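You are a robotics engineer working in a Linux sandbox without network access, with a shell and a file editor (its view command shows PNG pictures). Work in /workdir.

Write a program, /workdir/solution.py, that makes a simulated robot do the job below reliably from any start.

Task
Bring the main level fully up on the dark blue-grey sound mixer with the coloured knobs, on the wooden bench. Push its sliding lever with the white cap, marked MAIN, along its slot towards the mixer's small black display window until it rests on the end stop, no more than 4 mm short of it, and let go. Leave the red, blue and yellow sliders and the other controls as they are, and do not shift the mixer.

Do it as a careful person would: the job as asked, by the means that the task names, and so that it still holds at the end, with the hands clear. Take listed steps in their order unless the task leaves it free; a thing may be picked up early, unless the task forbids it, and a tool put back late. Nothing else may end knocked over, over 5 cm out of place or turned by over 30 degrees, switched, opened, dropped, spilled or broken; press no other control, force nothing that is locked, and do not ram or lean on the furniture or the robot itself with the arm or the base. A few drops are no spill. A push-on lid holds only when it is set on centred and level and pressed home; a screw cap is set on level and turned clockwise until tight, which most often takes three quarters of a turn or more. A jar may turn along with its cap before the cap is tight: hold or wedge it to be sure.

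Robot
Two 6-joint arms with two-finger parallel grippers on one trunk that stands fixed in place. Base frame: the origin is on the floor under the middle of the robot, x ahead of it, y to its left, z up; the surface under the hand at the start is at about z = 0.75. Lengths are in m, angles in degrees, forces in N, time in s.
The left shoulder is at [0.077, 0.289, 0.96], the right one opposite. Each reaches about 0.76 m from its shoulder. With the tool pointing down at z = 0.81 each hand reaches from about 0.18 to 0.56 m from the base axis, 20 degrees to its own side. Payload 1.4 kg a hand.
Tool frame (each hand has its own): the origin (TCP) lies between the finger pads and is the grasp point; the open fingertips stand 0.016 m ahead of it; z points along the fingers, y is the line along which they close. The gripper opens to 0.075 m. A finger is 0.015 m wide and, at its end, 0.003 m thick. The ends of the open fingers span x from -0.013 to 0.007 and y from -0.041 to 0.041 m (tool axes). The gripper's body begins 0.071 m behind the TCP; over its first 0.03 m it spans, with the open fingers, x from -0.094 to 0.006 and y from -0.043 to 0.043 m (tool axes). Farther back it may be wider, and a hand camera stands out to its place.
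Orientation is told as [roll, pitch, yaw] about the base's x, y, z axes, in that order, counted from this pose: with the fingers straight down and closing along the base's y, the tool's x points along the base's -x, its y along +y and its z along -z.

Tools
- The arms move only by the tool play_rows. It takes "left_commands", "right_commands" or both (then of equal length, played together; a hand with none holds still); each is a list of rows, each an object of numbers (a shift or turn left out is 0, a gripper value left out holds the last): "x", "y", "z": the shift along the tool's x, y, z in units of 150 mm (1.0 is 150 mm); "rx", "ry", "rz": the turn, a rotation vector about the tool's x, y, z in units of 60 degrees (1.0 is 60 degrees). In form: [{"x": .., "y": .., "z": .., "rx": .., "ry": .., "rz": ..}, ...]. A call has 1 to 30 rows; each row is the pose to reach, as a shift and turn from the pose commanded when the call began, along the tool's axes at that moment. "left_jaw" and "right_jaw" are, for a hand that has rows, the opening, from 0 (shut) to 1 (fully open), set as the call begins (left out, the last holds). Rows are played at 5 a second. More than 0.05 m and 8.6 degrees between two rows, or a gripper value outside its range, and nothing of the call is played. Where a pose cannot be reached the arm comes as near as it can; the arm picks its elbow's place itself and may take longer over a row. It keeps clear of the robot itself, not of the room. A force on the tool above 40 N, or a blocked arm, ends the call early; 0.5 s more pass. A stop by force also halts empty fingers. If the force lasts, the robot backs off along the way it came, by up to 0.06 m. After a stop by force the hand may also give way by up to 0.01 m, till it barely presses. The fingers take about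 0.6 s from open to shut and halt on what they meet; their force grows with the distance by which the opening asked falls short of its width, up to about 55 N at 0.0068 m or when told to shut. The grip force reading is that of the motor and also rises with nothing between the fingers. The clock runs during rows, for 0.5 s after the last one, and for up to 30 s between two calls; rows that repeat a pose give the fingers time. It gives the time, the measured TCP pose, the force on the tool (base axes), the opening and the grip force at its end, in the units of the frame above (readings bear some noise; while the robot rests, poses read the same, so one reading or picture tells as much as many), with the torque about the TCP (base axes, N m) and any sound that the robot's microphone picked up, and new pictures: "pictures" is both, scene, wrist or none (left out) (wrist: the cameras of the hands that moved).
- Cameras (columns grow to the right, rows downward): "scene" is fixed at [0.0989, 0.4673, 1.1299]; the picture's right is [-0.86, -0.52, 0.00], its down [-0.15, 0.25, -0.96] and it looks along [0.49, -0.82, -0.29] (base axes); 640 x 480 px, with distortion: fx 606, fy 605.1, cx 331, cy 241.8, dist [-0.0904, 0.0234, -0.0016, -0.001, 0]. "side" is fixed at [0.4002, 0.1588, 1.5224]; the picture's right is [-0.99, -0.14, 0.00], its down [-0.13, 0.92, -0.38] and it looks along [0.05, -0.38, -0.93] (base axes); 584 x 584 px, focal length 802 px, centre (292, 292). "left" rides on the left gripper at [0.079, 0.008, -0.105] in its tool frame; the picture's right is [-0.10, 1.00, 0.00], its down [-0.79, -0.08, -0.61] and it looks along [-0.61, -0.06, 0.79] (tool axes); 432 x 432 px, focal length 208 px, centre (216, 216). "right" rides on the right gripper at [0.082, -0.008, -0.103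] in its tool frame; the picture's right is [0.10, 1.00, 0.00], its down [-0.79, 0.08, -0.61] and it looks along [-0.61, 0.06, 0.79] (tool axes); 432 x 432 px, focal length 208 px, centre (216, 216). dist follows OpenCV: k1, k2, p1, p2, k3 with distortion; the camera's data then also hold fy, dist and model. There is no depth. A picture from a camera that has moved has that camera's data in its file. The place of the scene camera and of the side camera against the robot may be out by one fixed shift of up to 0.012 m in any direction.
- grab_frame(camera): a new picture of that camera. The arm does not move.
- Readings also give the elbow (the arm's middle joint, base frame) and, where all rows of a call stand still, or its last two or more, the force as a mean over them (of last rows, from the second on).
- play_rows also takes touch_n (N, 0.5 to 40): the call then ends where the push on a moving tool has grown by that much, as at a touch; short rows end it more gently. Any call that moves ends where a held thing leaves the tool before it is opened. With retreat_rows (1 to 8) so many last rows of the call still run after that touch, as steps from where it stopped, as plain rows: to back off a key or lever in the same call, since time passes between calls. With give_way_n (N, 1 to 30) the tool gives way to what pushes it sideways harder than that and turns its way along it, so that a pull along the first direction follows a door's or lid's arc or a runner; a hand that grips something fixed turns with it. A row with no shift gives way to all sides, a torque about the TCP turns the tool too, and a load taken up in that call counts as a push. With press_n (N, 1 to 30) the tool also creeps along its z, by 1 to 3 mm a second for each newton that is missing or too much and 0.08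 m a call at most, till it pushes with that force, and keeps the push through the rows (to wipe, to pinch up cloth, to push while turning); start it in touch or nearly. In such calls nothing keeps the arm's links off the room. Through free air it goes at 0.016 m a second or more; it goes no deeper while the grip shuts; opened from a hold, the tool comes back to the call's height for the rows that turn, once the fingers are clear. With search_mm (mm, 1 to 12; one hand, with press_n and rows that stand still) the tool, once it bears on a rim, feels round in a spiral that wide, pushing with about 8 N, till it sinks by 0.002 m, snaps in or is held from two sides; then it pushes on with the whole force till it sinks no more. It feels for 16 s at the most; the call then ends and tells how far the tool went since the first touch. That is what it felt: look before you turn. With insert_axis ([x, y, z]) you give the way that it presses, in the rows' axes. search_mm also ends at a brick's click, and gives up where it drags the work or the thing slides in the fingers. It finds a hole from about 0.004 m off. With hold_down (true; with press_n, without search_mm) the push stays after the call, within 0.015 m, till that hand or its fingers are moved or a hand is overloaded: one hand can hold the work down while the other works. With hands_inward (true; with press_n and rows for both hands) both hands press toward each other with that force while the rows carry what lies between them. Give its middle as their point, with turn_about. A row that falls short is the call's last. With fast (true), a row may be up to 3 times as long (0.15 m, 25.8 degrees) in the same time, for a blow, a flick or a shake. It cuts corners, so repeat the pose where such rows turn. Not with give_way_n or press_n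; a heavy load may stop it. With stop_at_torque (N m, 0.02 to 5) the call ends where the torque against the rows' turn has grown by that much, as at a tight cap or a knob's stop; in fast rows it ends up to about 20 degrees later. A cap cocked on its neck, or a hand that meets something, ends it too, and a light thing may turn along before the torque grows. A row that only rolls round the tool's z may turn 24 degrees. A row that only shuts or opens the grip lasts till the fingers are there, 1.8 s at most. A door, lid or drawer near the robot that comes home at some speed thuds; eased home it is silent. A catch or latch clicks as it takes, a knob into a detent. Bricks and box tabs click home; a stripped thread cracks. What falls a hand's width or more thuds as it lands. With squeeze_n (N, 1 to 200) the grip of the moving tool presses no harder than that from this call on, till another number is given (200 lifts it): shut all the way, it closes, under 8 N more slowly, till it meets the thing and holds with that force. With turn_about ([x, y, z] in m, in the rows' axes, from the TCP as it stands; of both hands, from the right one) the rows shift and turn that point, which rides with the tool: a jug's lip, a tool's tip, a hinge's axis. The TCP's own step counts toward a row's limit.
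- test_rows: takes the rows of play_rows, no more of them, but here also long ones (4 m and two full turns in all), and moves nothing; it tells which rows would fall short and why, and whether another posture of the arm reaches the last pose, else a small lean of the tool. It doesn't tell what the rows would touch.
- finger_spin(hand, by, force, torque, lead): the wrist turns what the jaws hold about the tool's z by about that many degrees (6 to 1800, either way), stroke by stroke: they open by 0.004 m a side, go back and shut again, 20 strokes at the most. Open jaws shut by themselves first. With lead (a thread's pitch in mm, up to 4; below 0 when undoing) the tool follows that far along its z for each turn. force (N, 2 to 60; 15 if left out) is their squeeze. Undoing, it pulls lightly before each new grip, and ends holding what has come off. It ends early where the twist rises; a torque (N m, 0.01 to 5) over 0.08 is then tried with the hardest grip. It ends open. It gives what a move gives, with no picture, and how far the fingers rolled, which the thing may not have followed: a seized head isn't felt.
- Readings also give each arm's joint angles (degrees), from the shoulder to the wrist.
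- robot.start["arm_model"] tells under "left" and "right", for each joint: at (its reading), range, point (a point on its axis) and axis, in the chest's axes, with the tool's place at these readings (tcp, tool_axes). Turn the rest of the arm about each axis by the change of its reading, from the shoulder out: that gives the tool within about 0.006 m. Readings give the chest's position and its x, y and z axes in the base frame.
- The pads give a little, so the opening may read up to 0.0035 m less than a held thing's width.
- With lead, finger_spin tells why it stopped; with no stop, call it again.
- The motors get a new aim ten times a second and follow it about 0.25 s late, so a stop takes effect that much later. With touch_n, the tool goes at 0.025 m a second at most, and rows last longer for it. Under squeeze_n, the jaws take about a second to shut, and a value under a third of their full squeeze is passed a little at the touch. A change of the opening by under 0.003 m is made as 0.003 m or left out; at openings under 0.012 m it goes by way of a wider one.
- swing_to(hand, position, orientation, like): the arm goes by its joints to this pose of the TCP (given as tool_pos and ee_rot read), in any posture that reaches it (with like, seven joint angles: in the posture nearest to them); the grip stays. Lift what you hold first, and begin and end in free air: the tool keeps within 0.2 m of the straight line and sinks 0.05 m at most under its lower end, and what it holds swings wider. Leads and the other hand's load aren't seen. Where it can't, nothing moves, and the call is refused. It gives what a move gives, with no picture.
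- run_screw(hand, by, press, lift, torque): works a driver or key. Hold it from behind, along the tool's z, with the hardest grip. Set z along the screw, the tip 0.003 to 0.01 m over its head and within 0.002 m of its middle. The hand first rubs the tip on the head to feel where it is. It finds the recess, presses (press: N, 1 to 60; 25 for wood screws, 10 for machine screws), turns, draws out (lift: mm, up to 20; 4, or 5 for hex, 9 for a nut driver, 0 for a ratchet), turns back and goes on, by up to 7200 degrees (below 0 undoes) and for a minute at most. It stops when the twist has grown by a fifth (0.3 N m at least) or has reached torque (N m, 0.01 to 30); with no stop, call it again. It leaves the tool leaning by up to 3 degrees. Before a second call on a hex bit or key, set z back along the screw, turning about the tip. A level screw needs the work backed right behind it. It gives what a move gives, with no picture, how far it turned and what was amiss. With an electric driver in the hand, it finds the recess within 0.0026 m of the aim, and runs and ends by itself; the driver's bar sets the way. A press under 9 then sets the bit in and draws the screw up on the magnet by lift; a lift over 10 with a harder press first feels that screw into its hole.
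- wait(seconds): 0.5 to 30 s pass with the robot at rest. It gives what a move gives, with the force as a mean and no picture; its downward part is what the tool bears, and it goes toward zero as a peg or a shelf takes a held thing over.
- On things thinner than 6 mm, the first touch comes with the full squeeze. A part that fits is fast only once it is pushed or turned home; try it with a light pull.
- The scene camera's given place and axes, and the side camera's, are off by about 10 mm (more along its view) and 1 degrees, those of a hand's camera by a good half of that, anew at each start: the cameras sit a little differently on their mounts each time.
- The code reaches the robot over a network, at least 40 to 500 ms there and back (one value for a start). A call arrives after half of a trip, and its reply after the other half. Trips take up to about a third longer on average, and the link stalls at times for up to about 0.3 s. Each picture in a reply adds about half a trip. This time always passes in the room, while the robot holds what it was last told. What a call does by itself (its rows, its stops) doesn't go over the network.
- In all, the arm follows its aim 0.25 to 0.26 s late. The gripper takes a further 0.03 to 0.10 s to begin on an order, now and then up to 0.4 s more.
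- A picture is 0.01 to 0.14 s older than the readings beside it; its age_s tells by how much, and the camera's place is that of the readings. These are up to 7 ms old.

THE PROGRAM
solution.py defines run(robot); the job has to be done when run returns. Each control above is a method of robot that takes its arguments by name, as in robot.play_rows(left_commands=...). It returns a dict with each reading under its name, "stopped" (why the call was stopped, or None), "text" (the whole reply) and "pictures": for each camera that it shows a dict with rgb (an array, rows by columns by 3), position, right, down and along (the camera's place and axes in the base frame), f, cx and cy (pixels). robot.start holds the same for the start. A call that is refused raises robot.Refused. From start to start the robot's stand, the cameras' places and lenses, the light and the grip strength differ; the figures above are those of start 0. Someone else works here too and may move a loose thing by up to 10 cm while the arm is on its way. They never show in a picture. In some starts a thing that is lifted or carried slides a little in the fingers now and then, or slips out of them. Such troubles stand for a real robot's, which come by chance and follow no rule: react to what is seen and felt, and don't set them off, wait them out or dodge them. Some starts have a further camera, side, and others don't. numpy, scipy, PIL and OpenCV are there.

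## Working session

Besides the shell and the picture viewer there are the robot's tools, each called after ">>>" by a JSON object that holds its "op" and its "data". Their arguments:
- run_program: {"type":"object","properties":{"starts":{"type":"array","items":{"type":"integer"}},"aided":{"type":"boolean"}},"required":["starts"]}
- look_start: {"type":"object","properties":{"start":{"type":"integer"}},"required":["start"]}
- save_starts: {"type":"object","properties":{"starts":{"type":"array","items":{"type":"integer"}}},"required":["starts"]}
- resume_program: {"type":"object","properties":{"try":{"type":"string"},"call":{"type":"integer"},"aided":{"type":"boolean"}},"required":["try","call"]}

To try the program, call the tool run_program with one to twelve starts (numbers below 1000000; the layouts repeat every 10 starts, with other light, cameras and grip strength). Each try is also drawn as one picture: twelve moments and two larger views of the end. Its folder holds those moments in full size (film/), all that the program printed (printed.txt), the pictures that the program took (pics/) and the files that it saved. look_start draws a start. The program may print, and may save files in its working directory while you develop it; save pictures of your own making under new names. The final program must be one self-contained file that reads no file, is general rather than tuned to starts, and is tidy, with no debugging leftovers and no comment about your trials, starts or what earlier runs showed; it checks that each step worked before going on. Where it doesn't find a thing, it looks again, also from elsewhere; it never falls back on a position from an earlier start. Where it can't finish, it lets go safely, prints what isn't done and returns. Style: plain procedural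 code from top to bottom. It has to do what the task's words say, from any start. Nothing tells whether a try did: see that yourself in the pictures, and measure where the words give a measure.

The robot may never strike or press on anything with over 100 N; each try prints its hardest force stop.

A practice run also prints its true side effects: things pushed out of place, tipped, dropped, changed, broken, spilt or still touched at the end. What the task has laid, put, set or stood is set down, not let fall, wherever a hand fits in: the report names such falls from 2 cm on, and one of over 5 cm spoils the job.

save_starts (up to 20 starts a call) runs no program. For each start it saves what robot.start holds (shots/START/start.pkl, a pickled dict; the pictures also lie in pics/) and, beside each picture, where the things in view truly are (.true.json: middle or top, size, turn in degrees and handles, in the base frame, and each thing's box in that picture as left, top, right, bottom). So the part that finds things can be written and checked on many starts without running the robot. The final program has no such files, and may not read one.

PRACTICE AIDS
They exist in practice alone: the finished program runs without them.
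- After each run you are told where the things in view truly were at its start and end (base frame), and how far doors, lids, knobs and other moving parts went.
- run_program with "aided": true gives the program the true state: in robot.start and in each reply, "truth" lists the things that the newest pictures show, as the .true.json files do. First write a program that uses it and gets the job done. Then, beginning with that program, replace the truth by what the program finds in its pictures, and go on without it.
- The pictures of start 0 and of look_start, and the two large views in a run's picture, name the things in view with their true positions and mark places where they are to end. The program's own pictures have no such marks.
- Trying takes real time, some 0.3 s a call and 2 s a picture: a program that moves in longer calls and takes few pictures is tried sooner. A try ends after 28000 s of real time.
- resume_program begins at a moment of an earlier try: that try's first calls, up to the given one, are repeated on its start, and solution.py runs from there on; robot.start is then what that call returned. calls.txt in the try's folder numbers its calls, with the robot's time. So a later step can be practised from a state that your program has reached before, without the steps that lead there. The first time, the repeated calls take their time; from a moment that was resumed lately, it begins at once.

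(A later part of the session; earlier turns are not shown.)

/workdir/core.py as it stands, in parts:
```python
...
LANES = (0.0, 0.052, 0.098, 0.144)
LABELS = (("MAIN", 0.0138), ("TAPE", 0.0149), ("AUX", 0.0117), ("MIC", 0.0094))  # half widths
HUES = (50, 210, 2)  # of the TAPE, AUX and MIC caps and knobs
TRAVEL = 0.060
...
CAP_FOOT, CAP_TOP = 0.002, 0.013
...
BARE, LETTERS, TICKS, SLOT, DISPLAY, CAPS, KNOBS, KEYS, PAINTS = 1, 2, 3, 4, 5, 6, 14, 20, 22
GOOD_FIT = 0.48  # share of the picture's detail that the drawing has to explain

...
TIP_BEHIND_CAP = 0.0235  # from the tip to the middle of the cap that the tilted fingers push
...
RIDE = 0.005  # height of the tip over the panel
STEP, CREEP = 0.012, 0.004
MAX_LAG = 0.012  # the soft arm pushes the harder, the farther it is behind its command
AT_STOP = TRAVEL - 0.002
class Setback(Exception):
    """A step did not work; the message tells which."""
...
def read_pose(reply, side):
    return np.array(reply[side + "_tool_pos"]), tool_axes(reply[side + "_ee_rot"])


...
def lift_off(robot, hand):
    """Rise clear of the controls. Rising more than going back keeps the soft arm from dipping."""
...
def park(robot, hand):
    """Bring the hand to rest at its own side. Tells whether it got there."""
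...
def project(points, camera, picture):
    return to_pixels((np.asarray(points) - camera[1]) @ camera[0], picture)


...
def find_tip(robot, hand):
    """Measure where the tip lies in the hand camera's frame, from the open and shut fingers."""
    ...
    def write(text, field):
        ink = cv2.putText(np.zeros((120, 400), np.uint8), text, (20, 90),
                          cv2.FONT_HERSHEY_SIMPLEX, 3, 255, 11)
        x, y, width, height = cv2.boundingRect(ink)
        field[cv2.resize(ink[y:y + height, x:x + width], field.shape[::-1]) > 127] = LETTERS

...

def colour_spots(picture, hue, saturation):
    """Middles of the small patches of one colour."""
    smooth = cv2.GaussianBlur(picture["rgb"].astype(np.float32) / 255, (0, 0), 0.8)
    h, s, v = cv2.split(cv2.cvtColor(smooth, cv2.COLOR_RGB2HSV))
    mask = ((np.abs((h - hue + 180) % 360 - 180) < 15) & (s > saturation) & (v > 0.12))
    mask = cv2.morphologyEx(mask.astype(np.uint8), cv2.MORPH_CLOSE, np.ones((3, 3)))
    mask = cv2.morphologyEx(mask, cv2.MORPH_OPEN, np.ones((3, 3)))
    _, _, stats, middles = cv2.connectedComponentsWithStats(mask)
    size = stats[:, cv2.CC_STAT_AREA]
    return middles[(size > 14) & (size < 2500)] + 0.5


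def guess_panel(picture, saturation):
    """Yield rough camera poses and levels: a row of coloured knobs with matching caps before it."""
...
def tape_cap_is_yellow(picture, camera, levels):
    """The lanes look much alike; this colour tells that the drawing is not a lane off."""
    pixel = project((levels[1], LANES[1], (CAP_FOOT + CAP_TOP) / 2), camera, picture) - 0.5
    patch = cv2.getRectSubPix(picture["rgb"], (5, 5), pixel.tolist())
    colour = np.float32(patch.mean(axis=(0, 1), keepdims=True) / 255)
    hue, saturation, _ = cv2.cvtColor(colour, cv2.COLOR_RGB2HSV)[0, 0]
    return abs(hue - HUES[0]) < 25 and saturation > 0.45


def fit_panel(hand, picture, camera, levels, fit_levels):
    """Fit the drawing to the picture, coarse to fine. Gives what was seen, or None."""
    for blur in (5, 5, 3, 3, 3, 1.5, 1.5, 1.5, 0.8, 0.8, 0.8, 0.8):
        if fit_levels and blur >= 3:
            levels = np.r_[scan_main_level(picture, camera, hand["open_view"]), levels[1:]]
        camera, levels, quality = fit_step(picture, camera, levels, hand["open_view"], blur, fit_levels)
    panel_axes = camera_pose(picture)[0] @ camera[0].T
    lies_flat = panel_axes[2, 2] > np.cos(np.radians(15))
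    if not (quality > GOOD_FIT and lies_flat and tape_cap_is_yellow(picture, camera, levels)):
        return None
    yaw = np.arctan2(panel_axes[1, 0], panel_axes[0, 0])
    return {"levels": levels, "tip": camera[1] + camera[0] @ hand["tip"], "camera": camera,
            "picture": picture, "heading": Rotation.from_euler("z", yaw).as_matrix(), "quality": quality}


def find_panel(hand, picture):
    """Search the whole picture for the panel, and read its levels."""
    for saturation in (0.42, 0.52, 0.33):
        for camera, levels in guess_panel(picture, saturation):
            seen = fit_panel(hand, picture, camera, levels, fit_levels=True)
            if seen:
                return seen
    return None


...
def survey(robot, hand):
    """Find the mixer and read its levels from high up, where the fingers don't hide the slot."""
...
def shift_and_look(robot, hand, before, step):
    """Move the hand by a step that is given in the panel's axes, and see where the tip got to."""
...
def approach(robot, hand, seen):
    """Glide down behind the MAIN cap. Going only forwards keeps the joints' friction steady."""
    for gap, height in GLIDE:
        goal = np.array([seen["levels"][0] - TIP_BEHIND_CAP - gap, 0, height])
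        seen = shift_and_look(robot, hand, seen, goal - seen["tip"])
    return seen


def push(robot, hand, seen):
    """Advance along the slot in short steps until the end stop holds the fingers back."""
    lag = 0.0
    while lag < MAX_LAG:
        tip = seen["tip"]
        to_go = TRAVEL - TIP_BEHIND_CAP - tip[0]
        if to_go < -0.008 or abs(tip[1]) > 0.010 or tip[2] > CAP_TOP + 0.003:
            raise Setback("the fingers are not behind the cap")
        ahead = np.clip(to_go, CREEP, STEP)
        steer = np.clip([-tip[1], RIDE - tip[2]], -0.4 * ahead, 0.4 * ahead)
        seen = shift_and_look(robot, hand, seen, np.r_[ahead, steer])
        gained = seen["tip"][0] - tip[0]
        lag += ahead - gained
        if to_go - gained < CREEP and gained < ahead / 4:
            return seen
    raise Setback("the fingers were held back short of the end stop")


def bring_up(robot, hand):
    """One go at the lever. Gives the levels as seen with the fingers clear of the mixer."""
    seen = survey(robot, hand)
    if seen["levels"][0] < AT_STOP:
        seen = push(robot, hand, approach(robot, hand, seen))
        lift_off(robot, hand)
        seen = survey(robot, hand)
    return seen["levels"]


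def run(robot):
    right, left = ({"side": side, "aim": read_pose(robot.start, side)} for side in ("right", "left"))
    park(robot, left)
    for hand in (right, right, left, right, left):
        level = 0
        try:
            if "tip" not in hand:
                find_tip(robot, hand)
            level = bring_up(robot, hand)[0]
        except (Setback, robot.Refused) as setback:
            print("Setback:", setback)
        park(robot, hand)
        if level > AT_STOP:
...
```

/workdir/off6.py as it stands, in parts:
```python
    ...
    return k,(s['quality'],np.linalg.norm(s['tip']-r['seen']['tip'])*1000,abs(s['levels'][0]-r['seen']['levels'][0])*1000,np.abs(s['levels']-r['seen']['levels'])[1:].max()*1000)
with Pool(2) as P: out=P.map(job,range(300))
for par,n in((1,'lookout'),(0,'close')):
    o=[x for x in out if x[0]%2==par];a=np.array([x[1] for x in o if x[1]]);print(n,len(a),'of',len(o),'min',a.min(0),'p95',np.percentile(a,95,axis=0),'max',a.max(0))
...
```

```bash
cd /workdir && sed -i 's/^HUES = (50, 210, 2)/HUES = (45, 210, 2)/' core.py && python - <<'E'
s=open('off6.py').read()
s=s.replace("range(300)","range(1,500,2)").replace("((1,'lookout'),(0,'close'))","((1,'lookout'),)")
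s+='''
o=[x for x in out if x[1]]
for x in sorted(o,key=lambda x:x[1][0])[:8]:print(x[0],np.array(x[1]))
for x in sorted(o,key=lambda x:-x[1][1])[:6]:print(x[0],np.array(x[1]))
'''
open('off7.py','w').write(s)
E
time python off7.py
```

```text
lookout 249 of 250 min [0.5  0.   0.   0.01] p95 [0.9  0.46 0.2  0.36] max [ 0.91 30.57 13.68 13.29]
   (357, None, 'runs/009_start13/log.pkl', array([0.77, 0.88, 0.77]), 0.19, 1.5)
421 [ 0.5  24.53  2.8   9.7 ]
97 [ 0.56 24.78  2.8   9.79]
219 [ 0.57 24.67  2.8   9.74]
295 [ 0.6  30.47 13.66 13.26]
317 [ 0.6  30.57 13.68 13.29]
407 [ 0.6  28.47 12.87 12.46]
235 [0.82 0.3  0.02 0.3 ]
177 [0.82 0.12 0.01 0.19]
317 [ 0.6  30.57 13.68 13.29]
295 [ 0.6  30.47 13.66 13.26]
407 [ 0.6  28.47 12.87 12.46]
97 [ 0.56 24.78  2.8   9.79]
219 [ 0.57 24.67  2.8   9.74]
421 [ 0.5  24.53  2.8   9.7 ]
real	3m35.477s
user	6m40.397s
sys	0m18.899s
```

```bash
cd /workdir && cat > off8.py <<'E'
exec(open('off6.py').read().split('def job')[0])
ims=[]
for k in (421,97,295,407,357,235):
    rng=np.random.default_rng(k);S=A;r=S[rng.integers(len(S))];h=r['hand'];p=dict(r['pictures'][h['side']])
    gain=rng.uniform(.65,1.25)*np.exp(rng.uniform(-.08,.08,3));bl=rng.uniform(.01,.9);no=rng.uniform(0,5)
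    im=cv2.GaussianBlur(p['rgb'].astype(np.float32),(0,0),bl)*gain+rng.normal(size=(432,432,3))*no
    p['rgb']=np.clip(im,0,255).astype(np.uint8)
    print(k,r['f'],gain,'true cam',r['seen']['camera'][1]*1000)
    im=cv2.resize(p['rgb'][100:240,220:420,::-1],None,fx=3,fy=3,interpolation=cv2.INTER_CUBIC)
    for sat in (0.42,0.52,0.33):
        for c,l in guess_panel(p,sat): print('   ',sat,c[1]*1000,l*1000)
    for hue in HUES:
        for x,y in colour_spots(p,hue,0.42): cv2.circle(im,(int(3*(x-220)),int(3*(y-100))),3,(0,255,0),1)
    ims.append(im)
cv2.imwrite('view/a.png',np.vstack([np.hstack(ims[:3]),np.hstack(ims[3:])]))
E
python off8.py
```

```text
421 runs/008_start11/log.pkl [0.74 0.82 0.72] true cam [-170.79 -102.52  220.25]
    0.33 [-143.89 -110.77  210.28] [0.   9.07 0.   7.71]
97 runs/008_start11/log.pkl [0.91 0.98 0.86] true cam [-170.79 -102.52  220.25]
    0.42 [-148.1  -108.7   214.99] [0.   7.86 0.   6.6 ]
    0.33 [-145.6  -108.76  214.98] [0.   8.61 0.   7.58]
295 runs/008_start6/log.pkl [0.74 0.73 0.66] true cam [-207.45  -55.32  222.6 ]
    0.42 [-184.75  -60.36  225.34] [0.   8.49 0.   7.31]
    0.33 [-198.38  -56.77  215.42] [0.   0.41 0.   2.9 ]
407 runs/008_start6/log.pkl [0.87 0.8  0.75] true cam [-207.45  -55.32  222.6 ]
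    0.42 [-185.41  -60.93  226.21] [0.   8.1  0.   6.38]
    0.33 [-194.56  -58.25  217.08] [0.   0.   1.27 3.41]
357 runs/009_start13/log.pkl [0.77 0.88 0.77] true cam [-222.17  -28.21  219.88]
235 runs/009_start14/log.pkl [0.65 0.65 0.74] true cam [-176.51 -100.38  221.83]
    0.42 [-169.4   -99.25  220.11] [0.   1.96 0.   0.73]
    0.52 [-172.99  -97.72  220.54] [0.   0.96 8.56 0.  ]
    0.33 [-171.69  -98.42  215.22] [0.   0.71 0.   0.48]
```

View /workdir/view/a.png

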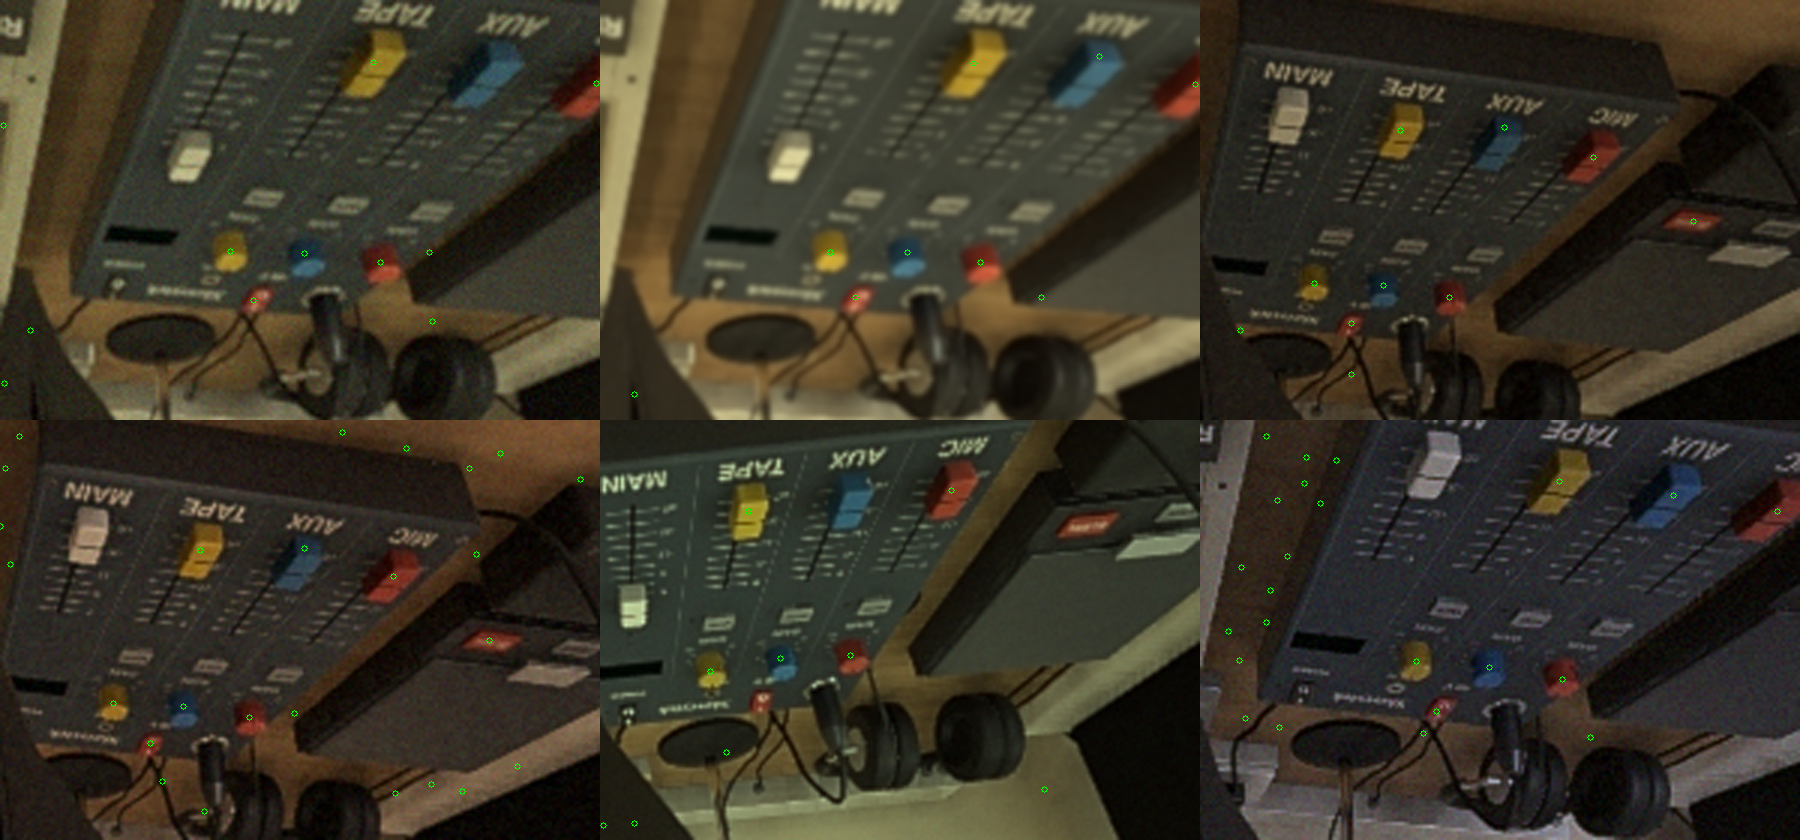

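```bash
cd /workdir && python - <<'E'
s=open('core.py').read()
s=s.replace('''GOOD_FIT = 0.48  # share of the picture's detail that the drawing has to explain''','''FIT_TO_FIND, FIT_TO_FOLLOW = 0.72, 0.5  # share of the picture's detail that it has to explain''')
s=s.replace('''    if not (quality > GOOD_FIT and lies_flat and tape_cap_is_yellow(picture, camera, levels)):
''','''    fits = quality > (FIT_TO_FIND if fit_levels else FIT_TO_FOLLOW)
    if not (fits and lies_flat and tape_cap_is_yellow(picture, camera, levels)):
''')
s=s.replace("for saturation in (0.42, 0.52, 0.33):","for saturation in (0.42, 0.33, 0.52, 0.25):")
open('core.py','w').write(s)
E
time python off7.py
```

```text
lookout 246 of 250 min [0.82 0.   0.   0.01] p95 [0.9  0.39 0.16 0.3 ] max [0.91 0.84 0.39 0.47]
   (97, None, 'runs/008_start11/log.pkl', array([0.91, 0.98, 0.86]), 0.67, 0.2)
   (219, None, 'runs/008_start11/log.pkl', array([0.87, 0.89, 0.79]), 0.74, 0.2)
   (357, None, 'runs/009_start13/log.pkl', array([0.77, 0.88, 0.77]), 0.19, 1.5)
   (421, None, 'runs/008_start11/log.pkl', array([0.74, 0.82, 0.72]), 0.09, 4.4)
235 [0.82 0.3  0.02 0.3 ]
177 [0.82 0.12 0.01 0.19]
329 [0.82 0.22 0.06 0.18]
393 [0.82 0.12 0.02 0.14]
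379 [0.82 0.   0.01 0.02]
5 [0.82 0.02 0.01 0.03]
83 [0.83 0.11 0.04 0.25]
181 [0.83 0.13 0.04 0.12]
131 [0.86 0.84 0.2  0.13]
435 [0.89 0.66 0.39 0.31]
439 [0.86 0.6  0.29 0.35]
261 [0.87 0.57 0.11 0.19]
75 [0.89 0.54 0.25 0.17]
275 [0.88 0.52 0.3  0.19]
real	3m42.341s
user	6m45.561s
sys	0m18.444s
```

```bash
cd /workdir && sed -i 's/^HUES = (45, 210, 2)/HUES = (45, 204, 4)/' core.py && time python off7.py | head -8
```

```text
lookout 244 of 250 min [0.82 0.01 0.   0.01] p95 [0.9  0.35 0.16 0.33] max [0.91 0.78 0.39 0.5 ]
   (119, None, 'runs/008_start9/log.pkl', array([1.15, 1.03, 1.13]), 0.03, 2.8)
   (139, None, 'runs/008_start9/log.pkl', array([0.94, 0.93, 1.07]), 0.09, 3.9)
   (261, None, 'runs/008_start9/log.pkl', array([1.05, 0.94, 1.03]), 0.69, 1.7)
   (283, None, 'runs/008_start11/log.pkl', array([0.84, 0.78, 0.86]), 0.36, 4.5)
   (395, None, 'runs/008_start9/log.pkl', array([1.1 , 1.03, 1.09]), 0.65, 4.9)
   (449, None, 'runs/009_start15/log.pkl', array([0.81, 0.7 , 0.77]), 0.35, 2.3)
235 [0.82 0.31 0.02 0.27]
real	3m42.075s
user	6m54.034s
sys	0m20.497s
```

```bash
cd /workdir && cat > off9.py <<'E'
import pickle,glob,numpy as np,cv2
from core import *
np.set_printoptions(precision=2,suppress=True,linewidth=200)
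R=[dict(r,f=f) for f in sorted(glob.glob('runs/00[789]_*/log.pkl')) for r in pickle.load(open(f,'rb')) if r['seen'] and not r['before']]
rows=[[],[]]
for r in R:
    h=r['hand'];p=r['pictures'][h['side']];v=h['open_view'];cam=r['seen']['camera']
    grey=np.median(p['rgb'][:len(v)][~v],axis=0)
    for j,g in enumerate((np.ones(3),grey.mean()/grey)):
        hsv=cv2.cvtColor(np.float32(cv2.GaussianBlur(p['rgb']*g/255,(0,0),.8)),cv2.COLOR_RGB2HSV)
        o=[]
        for pt in [(0,y,.013) for y in LANES[1:]]+[(-.011,LANES[2],.007),(.03,.026,0),(-.1,0.05,-.045)]:
            x,y=project(pt,cam,p).astype(int);o+=list(np.median(hsv[y-1:y+2,x-1:x+2,:2].reshape(-1,2),axis=0))
        rows[j].append(o)
print('yellow, blue, red, blue rear, panel, wood (hue, sat)')
for a in rows:
    a=np.array(a);print('min',a.min(0));print('max',a.max(0));print('sd ',a.std(0))
E
python off9.py
```

```text
yellow, blue, red, blue rear, panel, wood (hue, sat)
min [ 39.51   0.7  207.26   0.41   7.66   0.64 208.33   0.44  23.49   0.01    nan    nan]
max [ 47.47   0.78 212.4    0.57   9.87   0.77 213.91   0.67 210.83   0.14    nan    nan]
sd  [ 1.79  0.02  1.37  0.04  0.54  0.03  1.59  0.05 60.    0.03   nan   nan]
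min [ 46.5    0.6  209.87   0.54   1.44   0.54 212.62   0.63 195.62   0.11    nan    nan]
max [ 59.45   0.73 217.77   0.74   8.67   0.69 218.48   0.76 217.7    0.43    nan    nan]
sd  [4.31 0.04 2.18 0.06 1.95 0.05 1.63 0.03 6.02 0.1   nan  nan]
numpy/_core/fromnumeric.py:3860: RuntimeWarning: Mean of empty slice.
  return _methods._mean(a, axis=axis, dtype=dtype,
numpy/_core/_methods.py:136: RuntimeWarning: invalid value encountered in divide
  ret = um.true_divide(
```

```bash
cd /workdir && python - <<'E'
s=open('core.py').read()
s=s.replace('''HUES = (45, 204, 4)  # of the TAPE, AUX and MIC caps and knobs''','''YELLOW, BLUE, RED = (30, 62), (185, 235), (-13, 17)  # hues of the TAPE, AUX and MIC caps and knobs''')
a=s.index('def colour_spots(')
b=s.index('    mask = cv2.morphologyEx(mask, cv2.MORPH_OPEN')
s=s[:a]+'''def has_colour(rgb, hues, saturation):
    h, s, v = cv2.split(cv2.cvtColor(np.float32(rgb / 255), cv2.COLOR_RGB2HSV))
    return ((h - hues[0]) % 360 < hues[1] - hues[0]) & (s > saturation) & (v > 0.12)


def colour_spots(picture, hues, saturation):
    """Middles of the small patches of one colour."""
    mask = has_colour(cv2.GaussianBlur(np.float32(picture["rgb"]), (0, 0), 0.8), hues, saturation)
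    mask = cv2.morphologyEx(np.uint8(mask), cv2.MORPH_CLOSE, np.ones((3, 3)))
'''+s[b:]
s=s.replace('''    for hue in HUES:
        pixels = colour_spots(picture, hue, saturation)''','''    for hues in (YELLOW, BLUE, RED):
        pixels = colour_spots(picture, hues, saturation)''')
s=s.replace('''    colour = np.float32(patch.mean(axis=(0, 1), keepdims=True) / 255)
    hue, saturation, _ = cv2.cvtColor(colour, cv2.COLOR_RGB2HSV)[0, 0]
    return abs(hue - HUES[0]) < 25 and saturation > 0.45
''','''    return has_colour(patch.mean(axis=(0, 1), keepdims=True), YELLOW, 0.45).item()
''')
open('core.py','w').write(s)
E
time python off7.py | head -8
```

```text
lookout 250 of 250 min [0.82 0.   0.   0.01] p95 [0.9  0.39 0.16 0.3 ] max [0.91 0.84 0.34 0.47]
235 [0.82 0.25 0.03 0.31]
177 [0.82 0.12 0.01 0.19]
329 [0.82 0.26 0.06 0.18]
393 [0.82 0.12 0.01 0.16]
379 [0.82 0.   0.01 0.02]
5 [0.82 0.02 0.01 0.03]
83 [0.83 0.11 0.04 0.25]
real	3m24.334s
user	6m14.661s
sys	0m18.390s
```

```bash
cd /workdir && cp core.py core_v3.py && python - <<'E'
s=open('core.py').read()
s=s.replace('''"picture": picture, "heading": Rotation.from_euler("z", yaw).as_matrix(), "quality": quality}''','''"picture": picture, "heading": Rotation.from_euler("z", yaw).as_matrix()}''')
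s=s[:s.index('def push(')]+'''def push(robot, hand, seen):
    """Advance along the slot in short steps until the end stop holds the fingers back."""
    lag = 0.0
    while lag < MAX_LAG:
        tip = seen["tip"]
        to_go = TRAVEL - TIP_BEHIND_CAP - tip[0]
        if to_go < -0.008 or abs(tip[1]) > 0.010 or tip[2] > CAP_TOP + 0.003:
            raise Setback("the fingers are not behind the cap")
        ahead = np.clip(to_go, CREEP, STEP)
        steer = np.clip([-tip[1], RIDE - tip[2]], -0.4 * ahead, 0.4 * ahead)
        seen = shift_and_look(robot, hand, seen, np.r_[ahead, steer])
        gained = seen["tip"][0] - tip[0]
        lag += ahead - gained
        if to_go - gained < CREEP and gained < ahead / 4:
            return
    raise Setback("the fingers were held back short of the end stop")


def bring_up(robot, hand):
    """One go at the lever. Gives its level as seen with the fingers clear of the mixer."""
    if "tip" not in hand:
        find_tip(robot, hand)
    before = survey(robot, hand)
    if before["levels"][0] > AT_STOP:
        return before["levels"][0]
    push(robot, hand, approach(robot, hand, before))
    lift_off(robot, hand)
    after = survey(robot, hand)
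    if np.abs(after["levels"] - before["levels"])[1:].max() > 0.004:
        print("Not as asked: another slider has moved.")
    return after["levels"][0]


def run(robot):
    right, left = ({"side": side, "aim": read_pose(robot.start, side)} for side in ("right", "left"))
    level, clear = 0.0, park(robot, left)
    for hand in (right, right, left, right, left):
        if level > AT_STOP or not clear:
            break
        try:
            level = bring_up(robot, hand)
        except (Setback, robot.Refused) as setback:
            print("Setback:", setback)
        clear = park(robot, hand)
    if level > AT_STOP:
        print("MAIN is at its end stop.")
    else:
        print("Not done: MAIN was not seen at its end stop.")
    if not clear:
        print("Not done: a hand could not be brought to rest.")
'''
open('core.py','w').write(s)
E
cp core.py solution.py; python -m pyflakes solution.py 2>&1 | head; awk 'length>104{print FILENAME": "FNR": "length}' solution.py; wc -l solution.py; sed -n '1,135p' solution.py; echo ...; sed -n '/^def tape_cap_is_yellow/,/^def push/p' solution.py
```

```text
python3.13: No module named pyflakes
513 solution.py
"""Slide the mixer's MAIN lever up to its end stop with the shut fingertips of one hand.

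The arm's readings are too rough for a cap this small, so the hand camera does the measuring:
it sees the fingertips, and a drawing of the mixer's panel is fitted to each of its pictures.

Panel frame: the origin is on the panel under the MAIN cap at its lowest level, x runs along
the slot towards the display, y across to the other sliders, z up. Lengths are in m.
"""
from itertools import product

import cv2
import numpy as np
from scipy.optimize import least_squares
from scipy.spatial.transform import Rotation

# The mixer. Its channels are listed in the order MAIN, TAPE, AUX, MIC.
LANES = (0.0, 0.052, 0.098, 0.144)
LABELS = (("MAIN", 0.0138), ("TAPE", 0.0149), ("AUX", 0.0117), ("MIC", 0.0094))  # half widths
YELLOW, BLUE, RED = (30, 62), (185, 235), (-13, 17)  # hues of the TAPE, AUX and MIC caps and knobs
TRAVEL = 0.060
CAP_HALF = np.array([0.011, 0.0063])
CAP_FOOT, CAP_TOP = 0.002, 0.013
KNOB_X, KNOB_RADIUS, KNOB_TOP = 0.134, 0.0088, 0.0162
KEY_X, KEY_HALF, KEY_TOP = 0.090, np.array([0.0066, 0.0092]), 0.004
PANEL_OVER_BENCH = 0.045

# The drawing of the panel. Each solid has two paints in a row: its sides, then its top.
X_MIN, X_MAX, Y_MIN, Y_MAX = -0.023, 0.160, -0.024, 0.168
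TEXEL = 0.0002
OVERSAMPLE = 3
BARE, LETTERS, TICKS, SLOT, DISPLAY, CAPS, KNOBS, KEYS, PAINTS = 1, 2, 3, 4, 5, 6, 14, 20, 22
FIT_TO_FIND, FIT_TO_FOLLOW = 0.72, 0.5  # share of the picture's detail that it has to explain

# The hand. The "tip" is the lowest corner of the shut fingers, which the hand camera sees.
BENCH_Z = 0.75
TIP_IN_TOOL = np.array([0.006, 0.0, 0.016])
TIP_THICKNESS = 0.0034
TILT = 30  # degrees forward, for reach
TIP_BEHIND_CAP = 0.0235  # from the tip to the middle of the cap that the tilted fingers push
REST_SPOTS = ((0.26, 0.24, 0.90), (0.26, 0.32, 0.87), (0.24, 0.17, 0.87))  # y to the hand's side
LOOKOUTS = ((0.41, -0.06, 0.97), (0.42, -0.13, 0.97), (0.42, 0.01, 0.99), (0.40, 0.09, 1.00),
            (0.33, -0.06, 0.97))

# The push.
GLIDE = ((0.075, 0.060), (0.052, 0.032), (0.032, 0.017), (0.014, 0.009))  # gap to cap, height
RIDE = 0.005  # height of the tip over the panel
STEP, CREEP = 0.012, 0.004
MAX_LAG = 0.012  # the soft arm pushes the harder, the farther it is behind its command
AT_STOP = TRAVEL - 0.002


class Setback(Exception):
    """A step did not work; the message tells which."""


# ---------------------------------------------------------------- moving a hand

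def tool_axes(roll_pitch_yaw):
    return Rotation.from_euler("xyz", roll_pitch_yaw, degrees=True).as_matrix() * [-1, 1, -1]


def read_pose(reply, side):
    return np.array(reply[side + "_tool_pos"]), tool_axes(reply[side + "_ee_rot"])


def straight_rows(start, goal):
    """Rows that lead in a straight line from one pose to another, and settle there."""
    shift = start[1].T @ (goal[0] - start[0])
    turn = Rotation.from_matrix(start[1].T @ goal[1]).as_rotvec(degrees=True)
    count = int(max(np.linalg.norm(shift) / 0.025, np.linalg.norm(turn) / 5)) + 2
    whole = np.r_[shift / 0.15, turn / 60]
    return [dict(zip(("x", "y", "z", "rx", "ry", "rz"), (whole * min(i / count, 1)).tolist()))
            for i in range(1, count + 2)]


def in_reach(robot, hand, position, axes):
    rows = straight_rows(hand["aim"], (position, axes))
    return "every row is in reach" in robot.test_rows(**{hand["side"] + "_commands": rows})["text"]


def move(robot, hand, position, axes, jaw=0.0, pictures="wrist"):
    """Command a pose of the TCP, and keep track of what the arm was last told."""
    side = hand["side"]
    rows = straight_rows(hand["aim"], (position, axes))
    reply = robot.play_rows(pictures=pictures, **{side + "_commands": rows, side + "_jaw": jaw})
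    if reply["stopped"] or "out of reach" in reply["text"]:
        hand["aim"] = read_pose(reply, side)
        raise Setback(f"the {side} arm stopped short ({reply['stopped'] or 'out of reach'})")
    hand["aim"] = (np.array(position), axes)
    return reply


def own_side(hand, spot):
    return np.array(spot) * [1, 1 if hand["side"] == "left" else -1, 1]


def lift_off(robot, hand):
    """Rise clear of the controls. Rising more than going back keeps the soft arm from dipping."""
    position, axes = hand["aim"]
    rise = REST_SPOTS[0][2] - 0.02 - position[2]
    if rise > 0.01:
        back = -axes[:, 2] * [1, 1, 0] / np.sin(np.radians(TILT))
        move(robot, hand, position + rise * (0.6 * back + [0, 0, 1]), axes, pictures="none")


def park(robot, hand):
    """Bring the hand to rest at its own side. Tells whether it got there."""
    for _ in range(3):
        try:
            lift_off(robot, hand)
            move(robot, hand, own_side(hand, REST_SPOTS[0]), tool_axes([0, 0, 0]), pictures="none")
            return True
        except (Setback, robot.Refused) as setback:
            print("While parking:", setback)
    return False


# ---------------------------------------------------------------- finding the fingertips

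def camera_pose(picture):
    axes = np.array([picture["right"], picture["down"], picture["along"]]).T
    return Rotation.from_matrix(axes).as_matrix(), np.array(picture["position"])


def to_pixels(points, picture):
    """Where points in the camera's frame lie in its picture."""
    return points[..., :2] / points[..., 2:] * picture["f"] + [picture["cx"], picture["cy"]]


def project(points, camera, picture):
    return to_pixels((np.asarray(points) - camera[1]) @ camera[0], picture)


def find_apex(picture, near):
    """The end of the grey finger that stands out against the wood near a pixel, or None."""
...
def tape_cap_is_yellow(picture, camera, levels):
    """The lanes look much alike; this colour tells that the drawing is not a lane off."""
    pixel = project((levels[1], LANES[1], (CAP_FOOT + CAP_TOP) / 2), camera, picture) - 0.5
    patch = cv2.getRectSubPix(picture["rgb"], (5, 5), pixel.tolist())
    return has_colour(patch.mean(axis=(0, 1), keepdims=True), YELLOW, 0.45).item()


def fit_panel(hand, picture, camera, levels, fit_levels):
    """Fit the drawing to the picture, coarse to fine. Gives what was seen, or None."""
    for blur in (5, 5, 3, 3, 3, 1.5, 1.5, 1.5, 0.8, 0.8, 0.8, 0.8):
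        if fit_levels and blur >= 3:
            levels = np.r_[scan_main_level(picture, camera, hand["open_view"]), levels[1:]]
        camera, levels, quality = fit_step(picture, camera, levels, hand["open_view"], blur, fit_levels)
    panel_axes = camera_pose(picture)[0] @ camera[0].T
    lies_flat = panel_axes[2, 2] > np.cos(np.radians(15))
    fits = quality > (FIT_TO_FIND if fit_levels else FIT_TO_FOLLOW)
    if not (fits and lies_flat and tape_cap_is_yellow(picture, camera, levels)):
        return None
    yaw = np.arctan2(panel_axes[1, 0], panel_axes[0, 0])
    return {"levels": levels, "tip": camera[1] + camera[0] @ hand["tip"], "camera": camera,
            "picture": picture, "heading": Rotation.from_euler("z", yaw).as_matrix()}


def find_panel(hand, picture):
    """Search the whole picture for the panel, and read its levels."""
    for saturation in (0.42, 0.33, 0.52, 0.25):
        for camera, levels in guess_panel(picture, saturation):
            seen = fit_panel(hand, picture, camera, levels, fit_levels=True)
            if seen:
                return seen
    return None


def follow_panel(hand, picture, before):
    """Find the panel where it was before. The levels are kept: the fingers may hide the cap."""
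    (old_axes, old_place), (axes, place) = camera_pose(before["picture"]), camera_pose(picture)
    camera = (before["camera"][0] @ old_axes.T @ axes,
              before["camera"][1] + (place - old_place) @ before["heading"])
    return fit_panel(hand, picture, camera, before["levels"], fit_levels=False)


# ---------------------------------------------------------------- the job

def survey(robot, hand):
    """Find the mixer and read its levels from high up, where the fingers don't hide the slot."""
    axes = tool_axes([0, -TILT, 0])
    slot_ends = [(-CAP_HALF[0], 0, 0), (TRAVEL + CAP_HALF[0], 0, CAP_TOP)]
    for spot in LOOKOUTS:
        if not in_reach(robot, hand, spot, axes):
            continue
        picture = move(robot, hand, spot, axes)["pictures"][hand["side"]]
        seen = find_panel(hand, picture)
        if seen:
            pixels = np.float32([project(slot_ends, seen["camera"], picture)])
            if cv2.remap(np.float32(hand["open_view"]), pixels, None, cv2.INTER_NEAREST).all():
                print("Levels in mm:", np.round(seen["levels"] * 1000, 1))
                return seen
    raise Setback(f"the {hand['side']} hand's camera got no clear view of the mixer")


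def shift_and_look(robot, hand, before, step):
    """Move the hand by a step that is given in the panel's axes, and see where the tip got to."""
    side, axes = hand["side"], hand["aim"][1]
    position = hand["aim"][0] + before["heading"] @ step
    if not in_reach(robot, hand, position, axes):
        raise Setback(f"the lever is out of the {side} hand's reach")
    seen = (follow_panel(hand, move(robot, hand, position, axes)["pictures"][side], before)
            or follow_panel(hand, robot.grab_frame(camera=side)["pictures"][side], before))
    if not seen or np.linalg.norm(seen["tip"] - before["tip"] - step) > 0.025:
        raise Setback("the mixer is not where it was")
    return seen


def approach(robot, hand, seen):
    """Glide down behind the MAIN cap. Going only forwards keeps the joints' friction steady."""
    for gap, height in GLIDE:
        goal = np.array([seen["levels"][0] - TIP_BEHIND_CAP - gap, 0, height])
        seen = shift_and_look(robot, hand, seen, goal - seen["tip"])
    return seen


def push(robot, hand, seen):
```

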